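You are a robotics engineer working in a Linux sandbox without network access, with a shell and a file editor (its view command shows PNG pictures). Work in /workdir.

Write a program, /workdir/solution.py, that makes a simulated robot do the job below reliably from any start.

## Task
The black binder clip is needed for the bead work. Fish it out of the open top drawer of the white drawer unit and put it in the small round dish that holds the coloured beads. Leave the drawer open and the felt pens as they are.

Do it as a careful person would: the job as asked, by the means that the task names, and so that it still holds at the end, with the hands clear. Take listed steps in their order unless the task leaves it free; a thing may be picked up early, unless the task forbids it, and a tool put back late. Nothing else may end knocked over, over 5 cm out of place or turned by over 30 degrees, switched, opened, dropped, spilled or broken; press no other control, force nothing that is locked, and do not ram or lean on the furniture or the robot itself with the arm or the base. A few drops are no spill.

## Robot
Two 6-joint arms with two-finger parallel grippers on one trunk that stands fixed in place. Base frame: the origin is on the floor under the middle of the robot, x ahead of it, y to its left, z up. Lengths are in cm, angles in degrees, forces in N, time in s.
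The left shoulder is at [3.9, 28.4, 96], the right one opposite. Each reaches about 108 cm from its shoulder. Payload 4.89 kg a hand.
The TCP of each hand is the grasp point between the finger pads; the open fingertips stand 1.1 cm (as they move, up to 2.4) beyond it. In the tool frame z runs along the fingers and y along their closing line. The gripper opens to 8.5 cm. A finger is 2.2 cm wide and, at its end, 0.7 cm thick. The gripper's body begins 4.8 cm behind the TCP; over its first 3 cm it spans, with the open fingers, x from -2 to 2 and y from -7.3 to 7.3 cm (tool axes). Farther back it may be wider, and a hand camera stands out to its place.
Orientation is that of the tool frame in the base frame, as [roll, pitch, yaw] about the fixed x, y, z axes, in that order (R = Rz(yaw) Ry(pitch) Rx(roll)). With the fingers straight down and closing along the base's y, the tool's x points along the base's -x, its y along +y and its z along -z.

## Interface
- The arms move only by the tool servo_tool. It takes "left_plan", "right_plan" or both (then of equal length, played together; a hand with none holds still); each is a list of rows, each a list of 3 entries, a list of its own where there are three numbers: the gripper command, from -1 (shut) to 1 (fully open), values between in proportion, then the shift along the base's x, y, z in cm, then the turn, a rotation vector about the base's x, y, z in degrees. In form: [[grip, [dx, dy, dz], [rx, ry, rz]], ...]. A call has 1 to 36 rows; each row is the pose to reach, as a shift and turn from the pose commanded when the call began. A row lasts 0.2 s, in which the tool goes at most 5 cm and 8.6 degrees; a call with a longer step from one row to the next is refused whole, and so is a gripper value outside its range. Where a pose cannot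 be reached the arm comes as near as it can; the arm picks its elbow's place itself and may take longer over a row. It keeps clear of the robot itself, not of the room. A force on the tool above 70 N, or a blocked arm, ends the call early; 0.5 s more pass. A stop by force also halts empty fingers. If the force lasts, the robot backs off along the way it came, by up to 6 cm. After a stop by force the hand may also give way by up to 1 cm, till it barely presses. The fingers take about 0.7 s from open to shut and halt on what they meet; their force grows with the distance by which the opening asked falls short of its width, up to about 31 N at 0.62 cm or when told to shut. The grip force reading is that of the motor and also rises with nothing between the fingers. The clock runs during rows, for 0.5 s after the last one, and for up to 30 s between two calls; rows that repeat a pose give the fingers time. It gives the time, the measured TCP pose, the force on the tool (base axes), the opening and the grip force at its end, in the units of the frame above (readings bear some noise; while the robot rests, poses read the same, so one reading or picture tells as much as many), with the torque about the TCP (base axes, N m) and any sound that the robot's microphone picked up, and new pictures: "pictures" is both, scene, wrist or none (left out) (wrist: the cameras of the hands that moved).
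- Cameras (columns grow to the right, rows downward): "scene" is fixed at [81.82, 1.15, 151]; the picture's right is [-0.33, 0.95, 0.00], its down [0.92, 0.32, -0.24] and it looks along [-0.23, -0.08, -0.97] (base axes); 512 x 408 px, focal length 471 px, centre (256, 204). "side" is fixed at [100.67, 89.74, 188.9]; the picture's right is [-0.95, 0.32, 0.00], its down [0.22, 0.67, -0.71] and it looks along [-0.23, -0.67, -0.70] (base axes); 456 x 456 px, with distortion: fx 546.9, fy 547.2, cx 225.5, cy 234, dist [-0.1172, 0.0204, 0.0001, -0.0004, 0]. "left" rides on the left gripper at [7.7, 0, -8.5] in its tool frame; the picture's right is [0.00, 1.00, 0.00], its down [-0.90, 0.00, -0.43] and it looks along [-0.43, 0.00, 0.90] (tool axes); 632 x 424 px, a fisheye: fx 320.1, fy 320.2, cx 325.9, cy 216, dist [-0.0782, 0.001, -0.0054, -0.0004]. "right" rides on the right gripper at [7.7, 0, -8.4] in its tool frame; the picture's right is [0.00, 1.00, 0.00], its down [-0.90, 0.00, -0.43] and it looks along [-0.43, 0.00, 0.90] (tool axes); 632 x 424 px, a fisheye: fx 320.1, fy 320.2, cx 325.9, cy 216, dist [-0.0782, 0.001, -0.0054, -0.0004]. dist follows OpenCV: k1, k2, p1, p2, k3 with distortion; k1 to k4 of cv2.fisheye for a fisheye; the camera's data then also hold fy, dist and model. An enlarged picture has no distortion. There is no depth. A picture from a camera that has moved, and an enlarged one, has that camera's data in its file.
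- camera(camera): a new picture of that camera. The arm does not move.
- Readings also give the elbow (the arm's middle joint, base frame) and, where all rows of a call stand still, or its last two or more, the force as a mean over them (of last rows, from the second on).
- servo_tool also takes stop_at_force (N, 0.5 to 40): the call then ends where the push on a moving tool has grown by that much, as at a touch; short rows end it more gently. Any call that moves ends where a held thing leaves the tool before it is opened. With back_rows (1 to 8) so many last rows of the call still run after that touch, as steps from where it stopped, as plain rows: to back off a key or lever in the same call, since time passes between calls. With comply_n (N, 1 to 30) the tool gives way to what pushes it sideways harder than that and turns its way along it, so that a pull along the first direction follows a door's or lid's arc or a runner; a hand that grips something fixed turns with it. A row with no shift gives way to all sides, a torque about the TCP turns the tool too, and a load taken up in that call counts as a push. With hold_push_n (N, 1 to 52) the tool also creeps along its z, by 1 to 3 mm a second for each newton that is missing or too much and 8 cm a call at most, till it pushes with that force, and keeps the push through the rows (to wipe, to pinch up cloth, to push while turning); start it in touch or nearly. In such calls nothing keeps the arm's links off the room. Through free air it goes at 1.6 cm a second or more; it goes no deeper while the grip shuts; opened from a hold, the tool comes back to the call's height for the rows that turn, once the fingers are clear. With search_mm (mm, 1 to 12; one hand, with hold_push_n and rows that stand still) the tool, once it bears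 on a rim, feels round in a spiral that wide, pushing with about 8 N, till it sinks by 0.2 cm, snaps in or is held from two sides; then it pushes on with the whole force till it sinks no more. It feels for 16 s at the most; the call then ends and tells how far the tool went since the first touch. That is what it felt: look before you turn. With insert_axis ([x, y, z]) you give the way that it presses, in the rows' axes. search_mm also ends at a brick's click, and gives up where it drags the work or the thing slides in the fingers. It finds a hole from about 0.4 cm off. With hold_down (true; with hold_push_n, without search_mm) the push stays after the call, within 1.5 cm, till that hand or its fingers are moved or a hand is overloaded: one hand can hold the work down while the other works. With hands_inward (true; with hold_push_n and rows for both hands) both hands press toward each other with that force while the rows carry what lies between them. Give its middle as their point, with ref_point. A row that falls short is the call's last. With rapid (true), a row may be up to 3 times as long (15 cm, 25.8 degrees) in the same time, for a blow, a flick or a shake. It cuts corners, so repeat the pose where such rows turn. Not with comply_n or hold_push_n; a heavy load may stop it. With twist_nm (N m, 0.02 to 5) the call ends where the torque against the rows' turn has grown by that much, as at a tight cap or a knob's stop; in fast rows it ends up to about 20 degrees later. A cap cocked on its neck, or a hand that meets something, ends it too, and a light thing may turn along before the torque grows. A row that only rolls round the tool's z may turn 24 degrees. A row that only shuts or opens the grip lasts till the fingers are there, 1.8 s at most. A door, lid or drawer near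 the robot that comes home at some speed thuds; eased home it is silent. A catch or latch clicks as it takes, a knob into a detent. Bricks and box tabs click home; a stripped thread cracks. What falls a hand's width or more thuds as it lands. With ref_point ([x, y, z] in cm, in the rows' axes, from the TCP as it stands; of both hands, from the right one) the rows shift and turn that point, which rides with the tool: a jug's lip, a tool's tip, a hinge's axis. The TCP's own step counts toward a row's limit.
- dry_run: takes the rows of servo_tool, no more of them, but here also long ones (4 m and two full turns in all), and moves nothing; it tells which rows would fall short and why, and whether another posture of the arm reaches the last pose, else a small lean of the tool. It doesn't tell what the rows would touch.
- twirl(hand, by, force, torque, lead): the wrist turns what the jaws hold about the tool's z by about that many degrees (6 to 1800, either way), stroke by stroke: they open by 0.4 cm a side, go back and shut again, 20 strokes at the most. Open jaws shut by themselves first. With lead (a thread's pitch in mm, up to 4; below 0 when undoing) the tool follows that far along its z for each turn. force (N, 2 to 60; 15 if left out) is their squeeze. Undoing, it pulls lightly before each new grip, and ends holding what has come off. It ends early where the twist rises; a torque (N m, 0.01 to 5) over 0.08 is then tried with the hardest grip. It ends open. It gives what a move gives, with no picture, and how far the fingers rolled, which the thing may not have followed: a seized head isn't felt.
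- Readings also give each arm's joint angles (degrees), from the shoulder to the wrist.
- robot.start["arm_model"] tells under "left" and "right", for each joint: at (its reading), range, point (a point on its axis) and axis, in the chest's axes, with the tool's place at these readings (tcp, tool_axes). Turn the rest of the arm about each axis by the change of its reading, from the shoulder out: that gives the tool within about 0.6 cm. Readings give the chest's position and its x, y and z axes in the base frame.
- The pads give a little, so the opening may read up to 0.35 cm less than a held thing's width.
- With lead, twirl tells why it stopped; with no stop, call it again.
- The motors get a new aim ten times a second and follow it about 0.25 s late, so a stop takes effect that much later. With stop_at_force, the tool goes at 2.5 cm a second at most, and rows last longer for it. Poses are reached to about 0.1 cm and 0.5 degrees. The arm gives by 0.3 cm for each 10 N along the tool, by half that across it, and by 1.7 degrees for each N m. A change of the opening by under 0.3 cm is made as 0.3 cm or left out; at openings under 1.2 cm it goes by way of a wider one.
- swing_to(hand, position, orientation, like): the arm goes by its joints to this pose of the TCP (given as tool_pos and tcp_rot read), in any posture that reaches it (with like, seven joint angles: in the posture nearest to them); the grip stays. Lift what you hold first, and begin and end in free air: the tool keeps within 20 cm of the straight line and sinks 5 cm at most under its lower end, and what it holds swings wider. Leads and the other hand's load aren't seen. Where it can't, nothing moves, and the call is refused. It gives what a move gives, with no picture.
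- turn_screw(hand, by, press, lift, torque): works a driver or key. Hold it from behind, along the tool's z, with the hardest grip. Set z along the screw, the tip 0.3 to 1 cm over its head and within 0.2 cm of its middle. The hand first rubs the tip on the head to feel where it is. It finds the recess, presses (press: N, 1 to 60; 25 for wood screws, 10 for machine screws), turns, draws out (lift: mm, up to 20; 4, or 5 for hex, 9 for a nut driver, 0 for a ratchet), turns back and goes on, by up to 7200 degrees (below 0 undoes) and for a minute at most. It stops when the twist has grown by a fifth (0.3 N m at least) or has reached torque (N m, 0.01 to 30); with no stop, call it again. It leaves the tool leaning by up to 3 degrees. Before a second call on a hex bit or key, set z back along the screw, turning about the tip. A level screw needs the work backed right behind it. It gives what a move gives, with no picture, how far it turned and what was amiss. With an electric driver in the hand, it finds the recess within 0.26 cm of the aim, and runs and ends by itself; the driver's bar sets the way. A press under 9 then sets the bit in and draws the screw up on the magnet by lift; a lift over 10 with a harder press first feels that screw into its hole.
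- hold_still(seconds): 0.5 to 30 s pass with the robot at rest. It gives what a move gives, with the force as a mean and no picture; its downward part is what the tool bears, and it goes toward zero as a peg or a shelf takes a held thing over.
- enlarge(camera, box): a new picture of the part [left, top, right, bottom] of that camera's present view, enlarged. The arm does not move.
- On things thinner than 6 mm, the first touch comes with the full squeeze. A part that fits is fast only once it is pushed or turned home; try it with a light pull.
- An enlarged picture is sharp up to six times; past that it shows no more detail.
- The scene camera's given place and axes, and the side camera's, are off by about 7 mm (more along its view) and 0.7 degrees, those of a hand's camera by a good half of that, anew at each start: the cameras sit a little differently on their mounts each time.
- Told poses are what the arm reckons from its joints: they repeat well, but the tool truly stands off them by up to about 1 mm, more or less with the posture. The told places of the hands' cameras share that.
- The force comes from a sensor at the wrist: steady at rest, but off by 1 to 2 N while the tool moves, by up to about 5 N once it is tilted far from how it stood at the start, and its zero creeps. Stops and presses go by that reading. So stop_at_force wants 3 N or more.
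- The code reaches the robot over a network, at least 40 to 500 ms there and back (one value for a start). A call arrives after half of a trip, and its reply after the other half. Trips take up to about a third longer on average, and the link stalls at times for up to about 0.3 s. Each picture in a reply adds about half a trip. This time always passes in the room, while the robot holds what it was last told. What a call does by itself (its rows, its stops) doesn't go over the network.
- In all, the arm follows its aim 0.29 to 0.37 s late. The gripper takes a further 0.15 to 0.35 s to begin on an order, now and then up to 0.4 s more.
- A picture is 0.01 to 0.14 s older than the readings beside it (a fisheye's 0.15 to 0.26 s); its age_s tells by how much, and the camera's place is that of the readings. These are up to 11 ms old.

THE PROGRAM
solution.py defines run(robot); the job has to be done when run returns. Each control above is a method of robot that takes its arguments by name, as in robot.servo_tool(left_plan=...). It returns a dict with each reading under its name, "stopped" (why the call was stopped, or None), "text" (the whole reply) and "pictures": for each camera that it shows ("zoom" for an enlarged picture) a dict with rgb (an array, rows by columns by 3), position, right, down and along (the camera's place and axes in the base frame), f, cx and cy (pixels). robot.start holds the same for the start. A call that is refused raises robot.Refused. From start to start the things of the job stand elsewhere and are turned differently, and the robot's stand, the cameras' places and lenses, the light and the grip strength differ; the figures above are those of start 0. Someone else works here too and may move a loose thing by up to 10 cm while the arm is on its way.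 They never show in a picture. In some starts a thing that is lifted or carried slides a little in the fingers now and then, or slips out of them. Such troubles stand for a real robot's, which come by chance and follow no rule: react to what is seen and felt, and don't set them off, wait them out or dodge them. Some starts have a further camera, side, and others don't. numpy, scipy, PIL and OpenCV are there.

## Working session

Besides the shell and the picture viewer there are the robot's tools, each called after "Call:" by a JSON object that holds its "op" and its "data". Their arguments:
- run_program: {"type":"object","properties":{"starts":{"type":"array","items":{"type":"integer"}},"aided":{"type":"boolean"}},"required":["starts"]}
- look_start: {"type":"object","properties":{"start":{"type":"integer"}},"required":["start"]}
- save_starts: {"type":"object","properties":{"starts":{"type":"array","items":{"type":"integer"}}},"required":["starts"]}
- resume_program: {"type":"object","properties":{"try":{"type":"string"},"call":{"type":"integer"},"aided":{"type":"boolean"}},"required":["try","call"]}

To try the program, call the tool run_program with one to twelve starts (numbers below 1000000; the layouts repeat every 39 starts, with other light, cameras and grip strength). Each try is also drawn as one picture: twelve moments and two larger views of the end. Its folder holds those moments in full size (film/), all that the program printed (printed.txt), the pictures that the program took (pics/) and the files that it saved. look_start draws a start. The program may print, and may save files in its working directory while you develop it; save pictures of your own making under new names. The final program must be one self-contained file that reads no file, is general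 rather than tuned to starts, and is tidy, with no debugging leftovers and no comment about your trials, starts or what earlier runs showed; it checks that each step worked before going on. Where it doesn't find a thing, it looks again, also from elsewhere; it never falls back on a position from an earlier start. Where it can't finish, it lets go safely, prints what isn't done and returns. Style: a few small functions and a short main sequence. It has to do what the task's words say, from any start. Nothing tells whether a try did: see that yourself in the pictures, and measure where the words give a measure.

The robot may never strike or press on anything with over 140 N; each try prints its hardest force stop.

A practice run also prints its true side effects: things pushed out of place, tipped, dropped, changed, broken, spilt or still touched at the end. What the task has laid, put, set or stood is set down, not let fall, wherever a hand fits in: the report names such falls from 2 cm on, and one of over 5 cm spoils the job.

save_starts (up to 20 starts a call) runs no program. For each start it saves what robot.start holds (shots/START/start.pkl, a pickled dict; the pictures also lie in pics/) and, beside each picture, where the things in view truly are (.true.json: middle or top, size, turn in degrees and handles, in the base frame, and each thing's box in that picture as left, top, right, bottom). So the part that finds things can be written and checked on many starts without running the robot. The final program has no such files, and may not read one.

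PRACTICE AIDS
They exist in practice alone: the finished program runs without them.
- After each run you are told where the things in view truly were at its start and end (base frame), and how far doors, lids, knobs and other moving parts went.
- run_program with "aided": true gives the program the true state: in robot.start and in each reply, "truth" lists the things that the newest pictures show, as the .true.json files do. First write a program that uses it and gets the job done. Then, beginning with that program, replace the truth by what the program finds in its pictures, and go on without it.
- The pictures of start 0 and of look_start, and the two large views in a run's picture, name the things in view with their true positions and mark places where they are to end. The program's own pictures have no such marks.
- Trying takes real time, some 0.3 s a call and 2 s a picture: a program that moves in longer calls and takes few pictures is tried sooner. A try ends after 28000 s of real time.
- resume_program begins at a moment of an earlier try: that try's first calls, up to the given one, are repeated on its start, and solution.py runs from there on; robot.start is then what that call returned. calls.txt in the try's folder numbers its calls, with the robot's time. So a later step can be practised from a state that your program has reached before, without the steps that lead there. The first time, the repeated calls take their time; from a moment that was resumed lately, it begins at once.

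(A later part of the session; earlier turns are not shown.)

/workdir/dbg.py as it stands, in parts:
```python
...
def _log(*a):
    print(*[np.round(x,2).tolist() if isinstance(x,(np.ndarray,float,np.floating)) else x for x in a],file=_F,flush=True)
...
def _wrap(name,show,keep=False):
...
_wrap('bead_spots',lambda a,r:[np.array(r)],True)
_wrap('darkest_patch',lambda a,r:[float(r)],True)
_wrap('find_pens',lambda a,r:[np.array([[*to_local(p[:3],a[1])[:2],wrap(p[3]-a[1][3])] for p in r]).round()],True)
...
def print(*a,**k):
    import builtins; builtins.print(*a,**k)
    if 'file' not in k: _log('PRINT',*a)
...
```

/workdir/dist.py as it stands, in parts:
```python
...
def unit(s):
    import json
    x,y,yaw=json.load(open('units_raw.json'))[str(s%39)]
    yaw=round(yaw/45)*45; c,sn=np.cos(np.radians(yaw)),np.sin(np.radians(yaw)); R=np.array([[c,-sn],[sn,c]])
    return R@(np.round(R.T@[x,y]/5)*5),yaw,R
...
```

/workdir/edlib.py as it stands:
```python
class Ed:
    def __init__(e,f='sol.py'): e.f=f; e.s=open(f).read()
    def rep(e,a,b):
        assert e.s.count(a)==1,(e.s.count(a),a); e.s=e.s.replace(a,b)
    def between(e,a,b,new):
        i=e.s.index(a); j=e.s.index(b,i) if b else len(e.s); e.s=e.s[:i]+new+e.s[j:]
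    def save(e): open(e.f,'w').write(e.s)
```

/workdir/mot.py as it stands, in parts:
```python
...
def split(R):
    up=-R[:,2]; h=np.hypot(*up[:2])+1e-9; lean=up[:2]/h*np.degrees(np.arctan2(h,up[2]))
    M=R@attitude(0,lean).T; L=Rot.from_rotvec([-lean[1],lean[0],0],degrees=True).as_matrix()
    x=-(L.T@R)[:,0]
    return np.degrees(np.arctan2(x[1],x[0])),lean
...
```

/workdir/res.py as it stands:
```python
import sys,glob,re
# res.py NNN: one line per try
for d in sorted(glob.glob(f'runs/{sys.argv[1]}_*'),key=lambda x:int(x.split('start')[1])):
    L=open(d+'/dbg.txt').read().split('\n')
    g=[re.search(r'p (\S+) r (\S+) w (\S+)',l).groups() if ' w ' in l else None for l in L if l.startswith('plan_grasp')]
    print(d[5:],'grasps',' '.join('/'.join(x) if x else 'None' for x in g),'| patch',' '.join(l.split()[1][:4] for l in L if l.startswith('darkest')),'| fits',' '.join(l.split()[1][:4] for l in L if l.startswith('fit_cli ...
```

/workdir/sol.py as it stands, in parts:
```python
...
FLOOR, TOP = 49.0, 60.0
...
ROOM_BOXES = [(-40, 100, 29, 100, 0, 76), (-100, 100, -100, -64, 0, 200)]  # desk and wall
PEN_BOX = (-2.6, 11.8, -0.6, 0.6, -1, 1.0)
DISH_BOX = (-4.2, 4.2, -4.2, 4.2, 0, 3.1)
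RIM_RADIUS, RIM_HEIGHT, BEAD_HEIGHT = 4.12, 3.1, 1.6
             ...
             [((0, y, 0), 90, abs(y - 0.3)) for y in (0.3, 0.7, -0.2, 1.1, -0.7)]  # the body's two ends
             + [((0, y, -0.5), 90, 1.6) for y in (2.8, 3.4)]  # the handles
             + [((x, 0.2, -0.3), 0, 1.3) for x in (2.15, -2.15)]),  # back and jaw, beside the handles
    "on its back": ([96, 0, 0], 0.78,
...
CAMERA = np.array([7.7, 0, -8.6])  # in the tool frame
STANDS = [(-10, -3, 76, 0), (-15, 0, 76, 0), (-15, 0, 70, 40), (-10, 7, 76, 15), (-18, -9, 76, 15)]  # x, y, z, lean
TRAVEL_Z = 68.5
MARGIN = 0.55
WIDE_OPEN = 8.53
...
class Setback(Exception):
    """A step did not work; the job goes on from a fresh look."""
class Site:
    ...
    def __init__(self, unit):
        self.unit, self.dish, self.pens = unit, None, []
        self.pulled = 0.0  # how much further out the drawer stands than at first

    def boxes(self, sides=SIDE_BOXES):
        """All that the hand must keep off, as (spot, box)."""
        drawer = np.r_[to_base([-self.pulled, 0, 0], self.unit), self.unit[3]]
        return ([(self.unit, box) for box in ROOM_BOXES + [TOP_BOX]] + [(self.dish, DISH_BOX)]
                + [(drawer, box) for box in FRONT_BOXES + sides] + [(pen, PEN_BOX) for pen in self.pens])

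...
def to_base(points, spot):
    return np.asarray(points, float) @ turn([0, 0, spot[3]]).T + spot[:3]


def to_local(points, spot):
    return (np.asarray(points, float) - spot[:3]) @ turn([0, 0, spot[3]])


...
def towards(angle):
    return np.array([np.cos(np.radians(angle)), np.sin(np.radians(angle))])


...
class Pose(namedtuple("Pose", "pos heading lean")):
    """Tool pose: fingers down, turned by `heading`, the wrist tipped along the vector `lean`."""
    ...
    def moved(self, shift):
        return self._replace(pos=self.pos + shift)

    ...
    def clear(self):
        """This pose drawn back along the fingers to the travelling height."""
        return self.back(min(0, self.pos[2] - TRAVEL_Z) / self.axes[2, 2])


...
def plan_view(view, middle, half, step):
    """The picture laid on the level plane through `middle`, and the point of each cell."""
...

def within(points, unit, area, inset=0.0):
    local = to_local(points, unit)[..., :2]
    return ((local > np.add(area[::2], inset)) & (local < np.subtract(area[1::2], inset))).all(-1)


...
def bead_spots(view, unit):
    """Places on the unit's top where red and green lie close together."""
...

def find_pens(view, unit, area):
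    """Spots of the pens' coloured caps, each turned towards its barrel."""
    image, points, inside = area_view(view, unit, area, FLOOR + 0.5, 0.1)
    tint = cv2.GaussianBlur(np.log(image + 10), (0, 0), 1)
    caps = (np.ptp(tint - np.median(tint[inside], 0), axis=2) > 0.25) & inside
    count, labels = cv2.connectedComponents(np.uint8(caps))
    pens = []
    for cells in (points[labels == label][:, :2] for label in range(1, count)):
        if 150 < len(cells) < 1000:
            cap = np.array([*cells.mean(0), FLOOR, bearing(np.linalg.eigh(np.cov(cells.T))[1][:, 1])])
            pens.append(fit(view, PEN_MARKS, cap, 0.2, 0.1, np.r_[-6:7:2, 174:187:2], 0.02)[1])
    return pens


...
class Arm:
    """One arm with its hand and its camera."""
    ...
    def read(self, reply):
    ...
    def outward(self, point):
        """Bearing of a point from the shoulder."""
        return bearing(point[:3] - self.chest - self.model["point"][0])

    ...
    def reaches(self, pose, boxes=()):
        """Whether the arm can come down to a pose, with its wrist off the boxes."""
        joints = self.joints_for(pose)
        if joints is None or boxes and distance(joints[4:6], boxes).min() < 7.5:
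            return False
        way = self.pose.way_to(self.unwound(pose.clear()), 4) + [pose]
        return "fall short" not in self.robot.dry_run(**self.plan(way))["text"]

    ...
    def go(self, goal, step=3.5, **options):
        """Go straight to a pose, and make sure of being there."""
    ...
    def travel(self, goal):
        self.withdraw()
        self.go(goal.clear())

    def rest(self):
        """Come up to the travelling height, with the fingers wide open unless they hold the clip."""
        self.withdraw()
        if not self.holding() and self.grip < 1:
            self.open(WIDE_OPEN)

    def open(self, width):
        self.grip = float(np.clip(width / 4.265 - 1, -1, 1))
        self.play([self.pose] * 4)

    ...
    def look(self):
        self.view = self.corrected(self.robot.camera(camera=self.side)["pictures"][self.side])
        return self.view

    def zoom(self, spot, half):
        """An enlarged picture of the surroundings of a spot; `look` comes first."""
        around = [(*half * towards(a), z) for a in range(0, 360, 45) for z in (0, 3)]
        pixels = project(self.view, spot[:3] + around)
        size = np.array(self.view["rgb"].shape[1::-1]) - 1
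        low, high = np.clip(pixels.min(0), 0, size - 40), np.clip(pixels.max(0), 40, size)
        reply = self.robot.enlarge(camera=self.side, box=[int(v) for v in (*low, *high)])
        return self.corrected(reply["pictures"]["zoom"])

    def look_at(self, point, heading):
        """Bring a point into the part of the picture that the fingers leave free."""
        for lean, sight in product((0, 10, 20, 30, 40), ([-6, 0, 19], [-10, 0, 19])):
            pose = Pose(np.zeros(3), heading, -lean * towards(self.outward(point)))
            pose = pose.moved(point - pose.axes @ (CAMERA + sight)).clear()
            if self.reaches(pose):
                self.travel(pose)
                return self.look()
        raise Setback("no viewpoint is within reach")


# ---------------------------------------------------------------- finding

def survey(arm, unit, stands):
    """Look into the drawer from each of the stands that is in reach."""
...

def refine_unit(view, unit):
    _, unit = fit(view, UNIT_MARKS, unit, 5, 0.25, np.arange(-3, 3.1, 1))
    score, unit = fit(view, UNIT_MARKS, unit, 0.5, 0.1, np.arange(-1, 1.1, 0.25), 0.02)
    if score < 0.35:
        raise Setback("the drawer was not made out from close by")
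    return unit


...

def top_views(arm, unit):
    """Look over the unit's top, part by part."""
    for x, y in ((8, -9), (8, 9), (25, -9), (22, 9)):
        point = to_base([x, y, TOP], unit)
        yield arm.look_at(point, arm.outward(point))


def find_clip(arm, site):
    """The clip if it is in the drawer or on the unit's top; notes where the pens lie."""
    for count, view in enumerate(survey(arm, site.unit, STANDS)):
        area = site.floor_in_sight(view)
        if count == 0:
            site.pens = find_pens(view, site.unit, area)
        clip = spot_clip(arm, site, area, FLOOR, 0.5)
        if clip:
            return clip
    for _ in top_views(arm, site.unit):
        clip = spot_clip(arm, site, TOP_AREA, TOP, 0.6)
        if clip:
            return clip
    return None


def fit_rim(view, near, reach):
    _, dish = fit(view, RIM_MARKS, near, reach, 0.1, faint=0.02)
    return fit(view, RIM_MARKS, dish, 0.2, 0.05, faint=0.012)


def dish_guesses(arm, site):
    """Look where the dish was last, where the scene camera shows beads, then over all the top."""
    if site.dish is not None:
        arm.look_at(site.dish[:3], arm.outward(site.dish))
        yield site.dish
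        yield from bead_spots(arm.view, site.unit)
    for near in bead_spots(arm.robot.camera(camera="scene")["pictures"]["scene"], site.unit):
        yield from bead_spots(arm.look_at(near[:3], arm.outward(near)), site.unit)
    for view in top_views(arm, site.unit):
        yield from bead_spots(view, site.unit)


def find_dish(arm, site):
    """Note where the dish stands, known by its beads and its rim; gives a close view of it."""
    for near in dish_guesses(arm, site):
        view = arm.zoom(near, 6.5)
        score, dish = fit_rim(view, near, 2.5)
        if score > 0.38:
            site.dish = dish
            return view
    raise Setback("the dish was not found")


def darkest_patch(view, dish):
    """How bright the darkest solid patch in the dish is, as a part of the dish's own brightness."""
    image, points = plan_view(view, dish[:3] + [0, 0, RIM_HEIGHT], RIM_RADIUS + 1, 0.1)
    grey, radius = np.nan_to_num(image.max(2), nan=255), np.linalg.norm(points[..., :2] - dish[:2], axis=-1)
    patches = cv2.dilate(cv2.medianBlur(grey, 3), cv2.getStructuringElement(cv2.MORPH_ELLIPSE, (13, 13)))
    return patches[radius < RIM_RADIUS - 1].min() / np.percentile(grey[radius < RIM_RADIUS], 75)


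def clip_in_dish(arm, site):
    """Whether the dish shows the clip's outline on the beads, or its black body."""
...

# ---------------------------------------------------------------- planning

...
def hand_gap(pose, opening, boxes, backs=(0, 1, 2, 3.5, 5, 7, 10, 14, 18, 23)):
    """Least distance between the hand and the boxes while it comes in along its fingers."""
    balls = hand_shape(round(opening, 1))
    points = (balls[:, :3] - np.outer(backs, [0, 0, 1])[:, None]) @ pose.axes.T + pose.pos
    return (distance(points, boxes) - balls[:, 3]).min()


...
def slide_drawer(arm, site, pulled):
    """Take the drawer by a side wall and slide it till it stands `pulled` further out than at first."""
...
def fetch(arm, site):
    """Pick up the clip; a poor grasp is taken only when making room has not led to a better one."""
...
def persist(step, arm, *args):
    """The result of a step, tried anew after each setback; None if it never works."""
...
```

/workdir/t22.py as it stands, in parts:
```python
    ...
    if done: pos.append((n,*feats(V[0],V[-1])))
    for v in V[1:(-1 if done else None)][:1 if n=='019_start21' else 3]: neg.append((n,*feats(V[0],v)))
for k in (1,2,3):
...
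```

```bash
cd /workdir && sed -i "s/    for v in V\[1:(-1 if done else None)\]\[:1 if n=='019_start21' else 3\]: neg/    for v in V[1:(-1 if done else None)][:{'019_start21':1,'015_start3':0,'016_start8':0}.get(n,3)]: neg/" t22.py && OMP_NUM_THREADS=1 python3 t22.py 015 016 017 018 019; grep -c darkest runs/015_start3/dbg.txt runs/016_start8/dbg.txt; grep -E "^(fit_rim|plan_release|PRINT)" runs/015_start3/dbg.txt | cut -c1-90 | head
```

```text
pos [('6_start25', 4.42), ('7_start8', 4.87), ('7_start34', 5.01), ('9_start26', 5.44)]
neg [('7_start34', 5.9), ('7_start27', 0.55), ('7_start13', 0.54), ('8_start4', 0.32)]
pos [('6_start25', 2.76), ('7_start8', 3.08), ('5_start4', 3.14), ('7_start34', 3.16)]
neg [('7_start34', 3.69), ('7_start27', 0.07), ('6_start1', 0.05), ('8_start4', 0.02)]
pos [('6_start25', 0.17), ('7_start8', 0.34), ('7_start34', 0.81), ('8_start4', 1.75)]
neg [('7_start34', 2.15), ('8_start4', 0.24), ('7_start27', 0.09), ('8_start11', 0.07)]
40 20
runs/015_start3/dbg.txt:9
runs/016_start8/dbg.txt:10
fit_rim 0.8399999737739563 [69.04, -84.56, 60.0, 0.0] 0.0s
plan_release [71.22, -83.02, 65.55] 35.98 [25.2, 23.4] 1.2s
fit_rim 0.47999998927116394 [68.89, -84.41, 60.0, 0.0] 0.0s
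fit_rim 0.5299999713897705 [68.94, -84.41, 60.0, 0.0] 0.0s
fit_rim 0.7400000095367432 [68.99, -84.56, 60.0, 0.0] 0.0s
PRINT Setback: the clip does not show in the dish.
fit_rim 0.7200000286102295 [69.04, -84.56, 60.0, 0.0] 0.0s
PRINT Setback: the clip is no longer where it was seen.
fit_rim 0.8399999737739563 [69.04, -84.56, 60.0, 0.0] 0.0s
fit_rim 0.8500000238418579 [68.99, -84.56, 60.0, 0.0] 0.0s
```

```bash
cd /workdir && cp sol.py sol_v6.py && python3 - <<'E'
from edlib import Ed
e=Ed()
e.between('''    def look_at(self, point, heading):''','''

# ---------------------------------------------------------------- finding''','')
e.s=e.s.replace('''["zoom"])



# ---''','''["zoom"])


# ---')'''[:-2])
e.rep('''def refine_unit(view, unit):''','''def close_views(arm, points):
    """Look at each of the points that is in reach, in the part of the picture that the fingers leave free."""
    for point in points:
        heading = arm.outward(point)
        for lean, sight in product((0, 10, 20, 30, 40), ([-6, 0, 19], [-10, 0, 19])):
            pose = Pose(np.zeros(3), heading, -lean * towards(heading))
            pose = pose.moved(point[:3] - pose.axes @ (CAMERA + sight)).clear()
            if arm.reaches(pose):
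                arm.travel(pose)
                yield arm.look()
                break


def refine_unit(view, unit):''')
e.between('def top_views','def find_clip','')
e.rep('for _ in top_views(arm, site.unit):','for _ in close_views(arm, to_base(TOP_SIGHTS, site.unit)):')
e.rep('''TRAVEL_Z = 68.5
''','''TOP_SIGHTS = [(8, -9, TOP), (8, 9, TOP), (25, -9, TOP), (22, 9, TOP)]
TRAVEL_Z = 68.5
''')
e.between('def dish_guesses','# ---------------------------------------------------------------- planning','''def dish_guesses(arm, site):
    """Look where the dish was last, where the scene camera shows beads, then over all the top."""
    for view in close_views(arm, [] if site.dish is None else [site.dish]):
        yield site.dish
        yield from bead_spots(view, site.unit)
    scene = arm.robot.camera(camera="scene")["pictures"]["scene"]
    for view in close_views(arm, [*bead_spots(scene, site.unit), *to_base(TOP_SIGHTS, site.unit)]):
        yield from bead_spots(view, site.unit)


def find_dish(arm, site):
    """Note where the dish stands, known by its beads and its rim, and how its inside looks."""
    for near in dish_guesses(arm, site):
        view = arm.zoom(near, 6.5)
        score, dish = fit_rim(view, near, 2.5)
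        if score > 0.38:
            site.dish = dish
            site.dish_tones.append(inner_tones(view, dish))
            return
    raise Setback("the dish was not found")


def clip_in_dish(arm, site):
    """Whether the dish has kept its place and over 2 cm2 of its inside look other than at first."""
    place = site.dish
    find_dish(arm, site)
    first, now, around = site.dish_tones[0], site.dish_tones[-1], np.ones((5, 5), np.uint8)
    covered = ((now < cv2.erode(first, around) - 0.2) | (now > cv2.dilate(first, around) + 0.2)).any(2)
    return np.linalg.norm(site.dish - place) < 1.5 and covered.sum() * 0.1 ** 2 > 2


''')
e.rep('''def find_pens(view, unit, area):''','''def inner_tones(view, dish):
    """Plan view of the inside of the dish, in tones that do not depend on the light."""
    image, points = plan_view(view, dish[:3] + [0, 0, BEAD_HEIGHT], RIM_RADIUS, 0.1)
    inside = np.linalg.norm(points[..., :2] - dish[:2], axis=-1) < 3.3
    tones = np.log(cv2.GaussianBlur(np.nan_to_num(image), (0, 0), 1) + 10)
    return np.float32((tones - np.percentile(tones[inside], 80, axis=0)) * inside[..., None])


def find_pens(view, unit, area):''')
e.rep('self.unit, self.dish, self.pens = unit, None, []','self.unit, self.dish, self.dish_tones, self.pens = unit, None, [], []')
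e.rep('PEN_BOX = (-2.6, 11.8, -0.6, 0.6, -1, 1.0)','PEN_BOX = (-2.6, 11.8, -0.6, 0.6, -1, 0.6)  # low, so that the fingertips may pass close over the pens')
e.rep('''             + [((0, y, -0.5), 90, 1.6) for y in (2.8, 3.4)]  # the handles
''','''             + [((0, y, 2), 90, 1.5) for y in (-0.3, 0.3)]  # the same, above the height of the pens
             + [((0, y, -0.5), 90, 1.6) for y in (2.8, 3.4)]  # the handles
''')
e.rep('''def within(points, unit, area, inset=0.0):
    local = to_local(points, unit)[..., :2]
    return ((local > np.add(area[::2], inset)) & (local < np.subtract(area[1::2], inset))).all(-1)
''','''def within(points, unit, area):
    local = to_local(points, unit)[..., :2]
    return ((local > area[::2]) & (local < area[1::2])).all(-1)
''')
e.save()
s=open('dbg.py').read()
s=s.replace("_wrap('darkest_patch',lambda a,r:[float(r)],True)","_wrap('clip_in_dish',lambda a,r:[r,_cov(a[1])])\ndef _cov(s):\n    f,n,k=s.dish_tones[0],s.dish_tones[-1],np.ones((5,5),np.uint8); return ((n<cv2.erode(f,k)-.2)|(n>cv2.dilate(f,k)+.2)).any(2).sum()/100")
open('dbg.py','w').write(s)
s=open('res.py').read().replace("'| patch',' '.join(l.split()[1][:4] for l in L if l.startswith('darkest')),'| fits',' '.join(l.split()[1][:4] for l in L if l.startswith('fit_clip') and ' 61.4' in l)","'| cover',' '.join(l.split()[2] for l in L if l.startswith('clip_in_dish')),'| nudges',sum(l.startswith('plan_nudge') for l in L)")
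open('res.py','w').write(s)
E
grep -n -B4 -A3 "finding" sol.py; python3 -m pyflakes sol.py 2>&1 | head; python3 -c "import sol"; awk 'length>120{print FILENAME": "FNR}' sol.py; cat sol.py dbg.py > solution.py; OMP_NUM_THREADS=1 python3 t7.py start 39 | sed 's/ rel.*//; s/\[.*flat//' | paste - - | cut -c1-130
```

```text
511-        reply = self.robot.enlarge(camera=self.side, box=[int(v) for v in (*low, *high)])
512-        return self.corrected(reply["pictures"]["zoom"])
513-
514-
515:# ---------------------------------------------------------------- finding
516-
517-def survey(arm, unit, stands):
518-    """Look into the drawer from each of the stands that is in reach."""
python3.13: No module named pyflakes
0  [G sk 0 p 26 r 4 w 3.3 op 4.5 gap 1.3 c 1.8]	1  [G sk 0 p 0 r 0 w 2.1 op 3.3 gap 1.9 c 2.9]
2  [G sk 0 p 0 r 0 w 3.2 op 4.4 gap 2.0 c 0.1]	3  SLIDE(None) [G sk 0 p 0 r 0 w 2.1 op 3.3 gap 1.2 c 3.3]
4  [G sk 0 p 10 r 0 w 3.2 op 4.4 gap 1.0 c 3.4]	5  [G sk 0 p -18 r -0 w 3.2 op 4.4 gap 1.3 c 0.8]
6  [G sk 0 p 0 r 0 w 3.2 op 4.4 gap 0.7 c 1.9]	7  [G sk 0 p 18 r 0 w 3.2 op 4.4 gap 1.2 c 1.5]
8  [G sk 0 p 0 r 0 w 2.1 op 3.3 gap 2.0 c 2.9]	9  [G sk 0 p 26 r 0 w 3.2 op 4.4 gap 1.6 c 1.0]
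10  [G sk 0 p -10 r -0 w 3.2 op 4.4 gap 1.2 c 0.6]	11  [G sk 0 p 0 r 0 w 3.2 op 4.4 gap 1.4 c 0.3]
12  [G sk 0 p 18 r 4 w 3.3 op 4.5 gap 1.4 c 1.5]	13  [G sk 0 p 26 r -0 w 3.2 op 4.4 gap 1.2 c 2.4]
14  [G sk 0 p 0 r 0 w 2.1 op 3.3 gap 1.5 c 2.9]	15  [G sk 0 p 0 r 0 w 3.2 op 4.4 gap 2.2 c 0.1]
16  [G sk 0 p 0 r 0 w 2.1 op 3.3 gap 2.9 c 3.0]	17  [G sk 0 p 10 r 0 w 3.2 op 4.4 gap 2.0 c 0.4]
18  [G sk 0 p 10 r 0 w 3.2 op 4.4 gap 2.7 c 0.3]	19  [G sk 0 p 0 r 0 w 3.2 op 4.4 gap 1.3 c 0.1]
20  [G sk 0 p 0 r 4 w 3.3 op 4.5 gap 0.7 c 2.7]	21  [G sk 0 p -26 r -0 w 3.2 op 4.4 gap 1.9 c 1.9]
22  [G sk 0 p 0 r 0 w 1.3 op 2.5 gap 0.8 c 5.5]	23  [G sk 0 p 34 r -0 w 3.2 op 4.4 gap 1.0 c 3.9]
24  [G sk 0 p 18 r 0 w 3.2 op 4.4 gap 0.8 c 3.7]	25  [G sk 0 p 0 r 0 w 2.1 op 3.3 gap 1.2 c 3.0]
26  [G sk 0 p 10 r -0 w 3.2 op 4.4 gap 1.6 c 0.3]	27  [G sk 0 p 0 r 0 w 2.1 op 3.3 gap 1.2 c 3.2]
28  [G sk 0 p 0 r 0 w 3.2 op 4.4 gap 3.2 c 0.3]	29  [G sk 0 p 0 r 0 w 3.2 op 4.4 gap 1.8 c 0.2]
30  [G sk 0 p -18 r 0 w 3.2 op 4.4 gap 1.5 c 0.8]	31  [G sk 0 p -18 r 0 w 3.2 op 4.4 gap 1.3 c 0.9]
32  [G sk 0 p 0 r 0 w 3.2 op 4.4 gap 1.6 c 0.1]	33  [G sk 0 p 34 r -4 w 3.3 op 4.5 gap 1.0 c 4.1]
34  [G sk 0 p 0 r 0 w 2.1 op 3.3 gap 1.5 c 3.0]	35  [G sk 0 p 0 r 0 w 3.2 op 4.4 gap 2.9 c 0.3]
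36  [G sk 0 p 0 r 0 w 3.2 op 4.4 gap 3.5 c 0.3]	37  [G sk 0 p -10 r 0 w 3.2 op 4.4 gap 1.1 c 1.1]
38  [G sk 0 p 18 r -4 w 3.3 op 4.5 gap 1.4 c 1.8]	
```

```bash
cd /workdir && cat > stress.py <<'E'


# ---- practice harness: leave the clip somewhere awkward first
import os
_run2=_run
_PLACES={0:(-24,-14,57.5),1:(-16,5,54),2:(-14,14,57.5),3:(-24,-3,58.5),4:(-17,-14.5,57),5:(-12,0,58),6:(-20,-8,66),7:(-23,-13,64),8:(6,-2,67),9:(-6,12,60)}
def _run(robot):
    s=int(os.getcwd().split('start')[-1]) if 'start' in os.getcwd() else int(abs(robot.start['right_tool_pos'][0]*100)); rng=np.random.default_rng(s)
    arm=Arm(robot,'right'); site=persist(prepare,arm)
    def get(arm):
        arm.rest(); find_dish(arm,site); fetch(arm,site)
    persist(get,arm)
    x,y,z=_PLACES[s%10]; p=Pose(to_base([x,y,z],site.unit),site.unit[3]+rng.uniform(-150,150),np.zeros(2))
    while hand_gap(p,4.5,site.boxes())<0.8: p=p.moved([0,0,0.5])
    try: arm.travel(p); arm.go(p,2); arm.open(arm.width+1)
    except Setback as e: print('harness',e)
    arm.grasp=None; arm.rest()
    if site.pulled: slide_drawer(arm,site,0)
    _log('HARNESS dropped',s%10,p.pos); _run2(robot)
E
cat sol.py dbg.py stress.py > solution.py
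```

```text
(no output)
```

Call:
{"op": "run_program", "data": {"starts": [80,41,132,93,54,145,106,67], "aided": true}}

```text
start 80: the program ran to its end; ended at 107 s after 75 calls; force stops 0; side effects: none; picture: runs/020_start80/film.png
truly, at the start (base frame, cm): binder clip middle [65.5, -3.7, 49.9], turned 87.0 degrees; bead dish top [87.0, -7.7, 60.4], turned -166.0 degrees; eraser middle [90.0, 44.0, 75.6], turned -60.0 degrees; teal felt pen middle [66.8, 10.3, 49.5], turned -168.0 degrees; brown felt pen middle [69.8, 10.3, 49.5], turned -168.0 degrees; purple felt pen middle [63.8, 10.3, 49.5], turned -168.0 degrees; orange felt pen middle [60.8, 10.3, 49.5], turned -168.0 degrees; sticky notes middle [101.0, 43.0, 75.5], turned -82.0 degrees; pink felt pen middle [57.8, 10.3, 49.5], turned -168.0 degrees; cover of the winter sticker book middle [98.0, 14.0, 61.0], turned to -0.0 degrees (shut 0.0, open 183.0); top drawer unit drawer middle [70.8, 5.0, 50.3], slid to 30.0 (shut 0.0, open 45.5); winter sticker book middle [98.0, 14.0, 60.5], turned -86.0 degrees; teal felt pen cap middle [66.9, 5.5, 49.5], turned -170.0 degrees; brown felt pen cap middle [69.9, 5.5, 49.5], turned -170.0 degrees; purple felt pen cap middle [63.9, 5.5, 49.5], turned -170.0 degrees; orange felt pen cap middle [60.9, 5.5, 49.5], turned -170.0 degrees
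truly, at the end (base frame, cm): binder clip middle [87.0, -8.0, 62.3], turned -93.0 degrees; bead dish top [87.0, -7.7, 60.4], turned -166.0 degrees; bead dish middle [87.0, -7.7, 61.6], turned -166.0 degrees; wooden bead middle [88.0, -6.5, 61.0], turned -166.0 degrees; wooden bead middle [88.4, -8.3, 61.0], turned -166.0 degrees; wooden bead middle [86.2, -6.4, 61.0], turned -166.0 degrees; wooden bead middle [86.9, -9.3, 61.0], turned -166.0 degrees; wooden bead middle [85.5, -8.1, 61.0], turned -166.0 degrees; cover of the winter sticker book middle [98.0, 14.0, 61.0], turned to -0.0 degrees (shut 0.0, open 183.0); winter sticker book middle [98.0, 14.0, 60.5], turned -86.0 degrees; top drawer unit drawer middle [70.8, 5.0, 50.3], slid to 30.0 (shut 0.0, open 45.5); brown felt pen cap middle [69.9, 5.5, 49.5], turned -170.0 degrees; teal felt pen cap middle [66.9, 5.5, 49.5], turned -170.0 degrees; white washi tape middle [122.0, 3.0, 60.7], turned -50.0 degrees; brown felt pen middle [69.8, 10.3, 49.5], turned -168.0 degrees; brown washi tape middle [124.0, -4.0, 60.7], turned -31.0 degrees
truly, parts that move: cover of the winter sticker book turns from 0 (shut) to 183 (open) degrees: -0 at the start, -0 to -0 on the way, -0 at the end; top drawer unit drawer slides from 0 (shut) to 455 (open) mm: 300 at the start, 300 to 300 on the way, 300 at the end

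start 41: the program ran to its end; ended at 159 s after 99 calls; force stops 0; side effects: none; picture: runs/020_start41/film.png
truly, at the start (base frame, cm): binder clip middle [65.5, -3.7, 49.9], turned 87.0 degrees; bead dish top [87.0, -7.7, 60.4], turned -166.0 degrees; eraser middle [90.0, 44.0, 75.6], turned -60.0 degrees; sticky notes middle [101.0, 43.0, 75.5], turned -82.0 degrees; planner cover middle [95.0, 58.4, 76.6], turned to -0.0 degrees (shut 0.0, open 178.0); disc-bound planner middle [95.0, 59.3, 76.0], turned -90.0 degrees; cover of the winter sticker book middle [98.0, 14.0, 61.0], turned to -0.0 degrees (shut 0.0, open 183.0); winter sticker book middle [98.0, 14.0, 60.5], turned -86.0 degrees; brown felt pen middle [69.8, 10.3, 49.5], turned -168.0 degrees; teal felt pen middle [66.8, 10.3, 49.5], turned -168.0 degrees; purple felt pen middle [63.8, 10.3, 49.5], turned -168.0 degrees; scrap of backing paper middle [76.0, 72.0, 75.1], its own corners [[74.4, 74.5, 75.2], [73.1, 72.7, 75.2], [77.6, 69.5, 75.3], [78.9, 71.3, 75.3]], 100% lying open; orange felt pen middle [60.8, 10.3, 49.5], turned -168.0 degrees; wooden bead middle [85.5, -8.1, 61.0], turned -166.0 degrees; wooden bead middle [86.9, -9.3, 61.0], turned -166.0 degrees; pink felt pen middle [57.8, 10.3, 49.5], turned -168.0 degrees
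truly, at the end (base frame, cm): binder clip middle [86.9, -7.7, 62.3], turned -97.0 degrees; bead dish top [87.0, -7.7, 60.4], turned -166.0 degrees; bead dish middle [87.0, -7.7, 61.6], turned -166.0 degrees; wooden bead middle [88.0, -6.5, 61.0], turned -166.0 degrees; wooden bead middle [88.4, -8.3, 61.0], turned -166.0 degrees; wooden bead middle [86.2, -6.4, 61.0], turned -166.0 degrees; wooden bead middle [86.9, -9.3, 61.0], turned -166.0 degrees; wooden bead middle [85.4, -8.1, 61.0], turned -165.0 degrees; cover of the winter sticker book middle [98.0, 14.0, 61.0], turned to -0.0 degrees (shut 0.0, open 183.0); winter sticker book middle [98.0, 14.0, 60.5], turned -86.0 degrees; top drawer unit drawer middle [70.8, 5.0, 50.3], slid to 30.0 (shut 0.0, open 45.5); brown felt pen cap middle [69.9, 5.5, 49.5], turned -170.0 degrees; teal felt pen cap middle [67.0, 5.5, 49.5], turned -170.0 degrees; white washi tape middle [122.0, 3.0, 60.7], turned -50.0 degrees; brown washi tape middle [124.0, -4.0, 60.7], turned -31.0 degrees; brown felt pen middle [69.8, 10.3, 49.5], turned -168.0 degrees
truly, parts that move: planner cover turns from 0 (shut) to 178 (open) degrees: -0 at the start, -0 to -0 on the way, -0 at the end; cover of the winter sticker book turns from 0 (shut) to 183 (open) degrees: -0 at the start, -0 to -0 on the way, -0 at the end; top drawer unit drawer slides from 0 (shut) to 455 (open) mm: 300 at the start, 300 to 300 on the way, 300 at the end
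Setback: the fingers did not get hold of the clip.

start 132: the program ran to its end; ended at 249 s after 150 calls; force stops 0; side effects: none; picture: runs/020_start132/film.png
truly, at the start (base frame, cm): binder clip middle [69.3, -8.8, 49.9], turned 99.0 degrees; bead dish top [87.5, -15.7, 60.4], turned 3.0 degrees; pink felt pen middle [57.8, 5.3, 49.5], turned -168.0 degrees; orange felt pen middle [60.8, 5.3, 49.5], turned -168.0 degrees; purple felt pen middle [63.8, 5.3, 49.5], turned -168.0 degrees; teal felt pen middle [66.8, 5.3, 49.5], turned -168.0 degrees; eraser middle [90.0, 39.0, 75.6], turned -60.0 degrees; brown felt pen middle [69.8, 5.3, 49.5], turned -168.0 degrees; pink felt pen cap middle [57.9, 0.5, 49.5], turned -170.0 degrees; orange felt pen cap middle [60.9, 0.5, 49.5], turned -170.0 degrees; purple felt pen cap middle [63.9, 0.5, 49.5], turned -170.0 degrees; teal felt pen cap middle [66.9, 0.5, 49.5], turned -170.0 degrees; top drawer unit drawer middle [70.8, 0.0, 50.3], slid to 30.0 (shut 0.0, open 45.5); brown felt pen cap middle [69.9, 0.5, 49.5], turned -170.0 degrees; wooden bead middle [86.3, -16.7, 61.0], turned 3.0 degrees
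truly, at the end (base frame, cm): binder clip middle [87.7, -15.6, 61.7], turned -98.0 degrees; bead dish top [87.5, -15.7, 60.4], turned 3.0 degrees; bead dish middle [87.5, -15.7, 61.6], turned 3.0 degrees; wooden bead middle [89.1, -15.7, 61.1], turned 3.0 degrees; wooden bead middle [87.9, -14.2, 61.0], turned 3.0 degrees; wooden bead middle [88.1, -17.1, 61.0], turned 3.0 degrees; wooden bead middle [86.2, -14.9, 61.0], turned 3.0 degrees; wooden bead middle [86.3, -16.7, 61.0], turned 3.0 degrees; cover of the winter sticker book middle [98.0, 9.0, 61.0], turned to -0.0 degrees (shut 0.0, open 183.0); winter sticker book middle [98.0, 9.0, 60.5], turned -86.0 degrees; top drawer unit drawer middle [70.8, 0.0, 50.3], slid to 30.0 (shut 0.0, open 45.5); brown felt pen cap middle [69.9, 0.5, 49.5], turned -170.0 degrees; white washi tape middle [122.0, -2.0, 60.7], turned -50.0 degrees; brown washi tape middle [124.0, -9.0, 60.7], turned -31.0 degrees; teal felt pen cap middle [66.9, 0.5, 49.5], turned -171.0 degrees; brown felt pen middle [69.8, 5.3, 49.5], turned -168.0 degrees
truly, parts that move: top drawer unit drawer slides from 0 (shut) to 455 (open) mm: 300 at the start, 300 to 300 on the way, 300 at the end; cover of the winter sticker book turns from 0 (shut) to 183 (open) degrees: -0 at the start, -0 to -0 on the way, -0 at the end
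Setback: the clip is no longer where it was seen.
Setback: stopped in row 10 (right hand): the held thing left the tool; the commanded pose is now the measured one.
Setback: stopped in row 5 (right hand): the held thing left the tool; the commanded pose is now the measured one.

start 93: the program ran to its end; ended at 193 s after 121 calls; force stops 0; side effects: none; picture: runs/020_start93/film.png
truly, at the start (base frame, cm): binder clip middle [69.3, -8.8, 49.9], turned 99.0 degrees; bead dish top [87.5, -15.7, 60.4], turned 3.0 degrees; eraser middle [90.0, 39.0, 75.6], turned -60.0 degrees
truly, at the end (base frame, cm): binder clip middle [86.9, -17.5, 62.6], turned 164.0 degrees; bead dish top [87.5, -15.7, 60.4], turned 3.0 degrees; bead dish middle [87.5, -15.7, 61.6], turned 3.0 degrees; wooden bead middle [89.4, -14.7, 61.0], turned 17.0 degrees; wooden bead middle [87.9, -14.1, 61.0], turned 4.0 degrees; wooden bead middle [86.4, -14.1, 61.0], turned -2.0 degrees; wooden bead middle [87.5, -17.8, 61.0], turned 0.0 degrees; wooden bead middle [86.1, -17.3, 61.0], turned -3.0 degrees; cover of the winter sticker book middle [98.0, 9.0, 61.0], turned to -0.0 degrees (shut 0.0, open 183.0); winter sticker book middle [98.0, 9.0, 60.5], turned -86.0 degrees; top drawer unit drawer middle [70.8, 0.0, 50.3], slid to 30.0 (shut 0.0, open 45.5); brown felt pen cap middle [69.9, 0.5, 49.5], turned -170.0 degrees; brown washi tape middle [124.0, -9.0, 60.7], turned -31.0 degrees; white washi tape middle [122.0, -2.0, 60.7], turned -50.0 degrees; teal felt pen cap middle [66.9, 0.5, 49.5], turned -170.0 degrees; brown felt pen middle [69.8, 5.3, 49.5], turned -168.0 degrees
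truly, parts that move: top drawer unit drawer slides from 0 (shut) to 455 (open) mm: 300 at the start, 300 to 300 on the way, 300 at the end; cover of the winter sticker book turns from 0 (shut) to 183 (open) degrees: -0 at the start, -0 to -0 on the way, -0 at the end
Setback: the fingers did not get hold of the clip.
harness stopped in row 16 (right hand): the held thing left the tool; the commanded pose is now the measured one
Setback: stopped in row 8 (right hand): the held thing left the tool; the commanded pose is now the measured one.

start 54: the program ran to its end; ended at 101 s after 80 calls; force stops 0; side effects: none; picture: runs/020_start54/film.png
truly, at the start (base frame, cm): binder clip middle [69.3, -8.8, 49.9], turned 99.0 degrees; bead dish top [87.5, -15.7, 60.4], turned 3.0 degrees; pink felt pen middle [57.8, 5.3, 49.5], turned -168.0 degrees; orange felt pen middle [60.8, 5.3, 49.5], turned -168.0 degrees; purple felt pen middle [63.8, 5.3, 49.5], turned -168.0 degrees; teal felt pen middle [66.8, 5.3, 49.5], turned -168.0 degrees; pink felt pen cap middle [57.9, 0.5, 49.5], turned -170.0 degrees; orange felt pen cap middle [60.9, 0.5, 49.5], turned -170.0 degrees; brown felt pen middle [69.8, 5.3, 49.5], turned -168.0 degrees; purple felt pen cap middle [63.9, 0.5, 49.5], turned -170.0 degrees; teal felt pen cap middle [66.9, 0.5, 49.5], turned -170.0 degrees; top drawer unit drawer middle [70.8, 0.0, 50.3], slid to 30.0 (shut 0.0, open 45.5); brown felt pen cap middle [69.9, 0.5, 49.5], turned -170.0 degrees; eraser middle [90.0, 39.0, 75.6], turned -60.0 degrees; wooden bead middle [86.3, -16.7, 61.0], turned 3.0 degrees; wooden bead middle [86.2, -14.9, 61.0], turned 3.0 degrees
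truly, at the end (base frame, cm): binder clip middle [87.7, -15.8, 62.3], turned 46.0 degrees; bead dish top [87.6, -15.7, 60.4], turned 4.0 degrees; bead dish middle [87.6, -15.7, 61.6], turned 4.0 degrees; wooden bead middle [89.1, -15.6, 61.0], turned 4.0 degrees; wooden bead middle [88.0, -14.2, 61.0], turned 4.0 degrees; wooden bead middle [88.2, -17.1, 61.0], turned 4.0 degrees; wooden bead middle [86.3, -14.9, 61.0], turned 3.0 degrees; wooden bead middle [86.4, -16.7, 61.0], turned 4.0 degrees; cover of the winter sticker book middle [98.0, 9.0, 61.0], turned to -0.0 degrees (shut 0.0, open 183.0); winter sticker book middle [98.0, 9.0, 60.5], turned -86.0 degrees; top drawer unit drawer middle [70.8, 0.0, 50.3], slid to 30.0 (shut 0.0, open 45.5); brown felt pen cap middle [69.9, 0.5, 49.5], turned -170.0 degrees; white washi tape middle [122.0, -2.0, 60.7], turned -50.0 degrees; brown washi tape middle [124.0, -9.0, 60.7], turned -31.0 degrees; teal felt pen cap middle [66.9, 0.5, 49.5], turned -170.0 degrees; brown felt pen middle [69.8, 5.3, 49.5], turned -168.0 degrees
truly, parts that move: top drawer unit drawer slides from 0 (shut) to 455 (open) mm: 300 at the start, 300 to 300 on the way, 300 at the end; cover of the winter sticker book turns from 0 (shut) to 183 (open) degrees: -0 at the start, -0 to -0 on the way, -0 at the end
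harness stopped in row 4 (right hand): the held thing left the tool; the commanded pose is now the measured one

start 145: the program ran to its end; ended at 222 s after 165 calls; force stops 0; side effects: none; picture: runs/020_start145/film.png
truly, at the start (base frame, cm): binder clip middle [74.8, -4.2, 49.9], turned 13.0 degrees; bead dish top [94.3, -4.9, 60.4], turned 0.0 degrees; eraser middle [95.0, 44.0, 75.6], turned -60.0 degrees
truly, at the end (base frame, cm): binder clip middle [94.5, -5.2, 62.3], turned 137.0 degrees; bead dish top [94.3, -4.9, 60.4], turned 0.0 degrees; bead dish middle [94.3, -4.9, 61.6], turned 0.0 degrees; wooden bead middle [95.8, -5.0, 61.0], turned 0.0 degrees; wooden bead middle [94.8, -3.4, 61.0], turned 0.0 degrees; wooden bead middle [93.0, -4.0, 61.0], turned 0.0 degrees; wooden bead middle [94.8, -6.4, 61.0], turned 0.0 degrees; wooden bead middle [93.0, -5.8, 61.0], turned 0.0 degrees; cover of the winter sticker book middle [103.0, 14.0, 61.0], turned to -0.0 degrees (shut 0.0, open 183.0); winter sticker book middle [103.0, 14.0, 60.5], turned -86.0 degrees; top drawer unit drawer middle [75.8, 5.0, 50.3], slid to 30.0 (shut 0.0, open 45.5); brown felt pen cap middle [75.2, 5.6, 49.5], turned -168.0 degrees; white washi tape middle [127.0, 3.0, 60.7], turned -50.0 degrees; brown washi tape middle [129.0, -4.0, 60.7], turned -31.0 degrees; teal felt pen cap middle [71.3, 5.5, 49.5], turned -174.0 degrees; brown felt pen middle [74.9, 10.3, 49.5], turned -167.0 degrees
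truly, parts that move: top drawer unit drawer slides from 0 (shut) to 455 (open) mm: 300 at the start, 300 to 300 on the way, 300 at the end; cover of the winter sticker book turns from 0 (shut) to 183 (open) degrees: -0 at the start, -0 to -0 on the way, -0 at the end
Setback: the fingers did not get hold of the clip.
Setback: the fingers did not get hold of the clip.
Setback: the clip is no longer where it was seen.
Setback: the fingers did not get hold of the clip.
Setback: the fingers did not get hold of the clip.

start 106: the program ran to its end; ended at 193 s after 124 calls; force stops 0; side effects: none; picture: runs/020_start106/film.png
truly, at the start (base frame, cm): binder clip middle [74.8, -4.2, 49.9], turned 13.0 degrees; bead dish top [94.3, -4.9, 60.4], turned 0.0 degrees; eraser middle [95.0, 44.0, 75.6], turned -60.0 degrees
truly, at the end (base frame, cm): binder clip middle [94.1, -5.2, 61.7], turned -119.0 degrees; bead dish top [94.3, -4.9, 60.4], turned 0.0 degrees; bead dish middle [94.3, -4.9, 61.6], turned 0.0 degrees; wooden bead middle [94.8, -6.4, 61.0], turned 0.0 degrees; wooden bead middle [93.0, -5.8, 61.0], turned 0.0 degrees; wooden bead middle [95.9, -4.9, 61.0], turned 0.0 degrees; wooden bead middle [93.0, -4.0, 61.0], turned 0.0 degrees; wooden bead middle [94.8, -3.4, 61.0], turned 0.0 degrees; cover of the winter sticker book middle [103.0, 14.0, 61.0], turned to -0.0 degrees (shut 0.0, open 183.0); winter sticker book middle [103.0, 14.0, 60.5], turned -86.0 degrees; top drawer unit drawer middle [75.8, 5.0, 50.3], slid to 29.97 (shut 0.0, open 45.5); brown felt pen cap middle [74.9, 5.5, 49.5], turned -170.0 degrees; white washi tape middle [127.0, 3.0, 60.7], turned -50.0 degrees; teal felt pen cap middle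 [71.9, 5.5, 49.5], turned -170.0 degrees; brown washi tape middle [129.0, -4.0, 60.7], turned -31.0 degrees; brown felt pen middle [74.8, 10.3, 49.5], turned -168.0 degrees
truly, parts that move: top drawer unit drawer slides from 0 (shut) to 455 (open) mm: 300 at the start, 299.7 to 420.2 on the way, 299.7 at the end; cover of the winter sticker book turns from 0 (shut) to 183 (open) degrees: -0 at the start, -0 to -0 on the way, -0 at the end
Setback: the fingers did not get hold of the clip.

start 67: the program ran to its end; ended at 184 s after 126 calls; force stops 0; side effects: none; picture: runs/020_start67/film.png
truly, at the start (base frame, cm): binder clip middle [74.8, -4.2, 49.9], turned 13.0 degrees; bead dish top [94.3, -4.9, 60.4], turned 0.0 degrees; eraser middle [95.0, 44.0, 75.6], turned -60.0 degrees; teal felt pen middle [71.8, 10.3, 49.5], turned -168.0 degrees; purple felt pen middle [68.8, 10.3, 49.5], turned -168.0 degrees; brown felt pen middle [74.8, 10.3, 49.5], turned -168.0 degrees; orange felt pen middle [65.8, 10.3, 49.5], turned -168.0 degrees; pink felt pen middle [62.8, 10.3, 49.5], turned -168.0 degrees; top drawer unit drawer middle [75.8, 5.0, 50.3], slid to 30.0 (shut 0.0, open 45.5); teal felt pen cap middle [71.9, 5.5, 49.5], turned -170.0 degrees; purple felt pen cap middle [68.9, 5.5, 49.5], turned -170.0 degrees; brown felt pen cap middle [74.9, 5.5, 49.5], turned -170.0 degrees; orange felt pen cap middle [65.9, 5.5, 49.5], turned -170.0 degrees; pink felt pen cap middle [62.9, 5.5, 49.5], turned -170.0 degrees; wooden bead middle [93.0, -4.0, 61.0], turned 0.0 degrees; cover of the winter sticker book middle [103.0, 14.0, 61.0], turned to -0.0 degrees (shut 0.0, open 183.0)
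truly, at the end (base frame, cm): binder clip middle [94.1, -4.8, 62.3], turned -113.0 degrees; bead dish top [94.1, -4.7, 60.4], turned 2.0 degrees; bead dish middle [94.1, -4.7, 61.6], turned 2.0 degrees; wooden bead middle [95.7, -4.6, 61.0], turned 2.0 degrees; wooden bead middle [94.6, -3.2, 61.0], turned 2.0 degrees; wooden bead middle [94.7, -6.2, 61.0], turned 2.0 degrees; wooden bead middle [92.9, -3.9, 61.0], turned 2.0 degrees; wooden bead middle [92.9, -5.7, 61.0], turned 2.0 degrees; cover of the winter sticker book middle [103.0, 14.0, 61.0], turned to -0.0 degrees (shut 0.0, open 183.0); winter sticker book middle [103.0, 14.0, 60.5], turned -86.0 degrees; top drawer unit drawer middle [75.8, 5.0, 50.3], slid to 29.98 (shut 0.0, open 45.5); brown felt pen cap middle [74.9, 5.5, 49.5], turned -170.0 degrees; white washi tape middle [127.0, 3.0, 60.7], turned -50.0 degrees; teal felt pen cap middle [71.9, 5.5, 49.5], turned -170.0 degrees; brown felt pen middle [74.8, 10.3, 49.5], turned -168.0 degrees; brown washi tape middle [129.0, -4.0, 60.7], turned -31.0 degrees
truly, parts that move: top drawer unit drawer slides from 0 (shut) to 455 (open) mm: 300 at the start, 299.8 to 419.7 on the way, 299.8 at the end; cover of the winter sticker book turns from 0 (shut) to 183 (open) degrees: -0 at the start, -0 to -0 on the way, -0 at the end
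Setback: the clip is no longer where it was seen.
```

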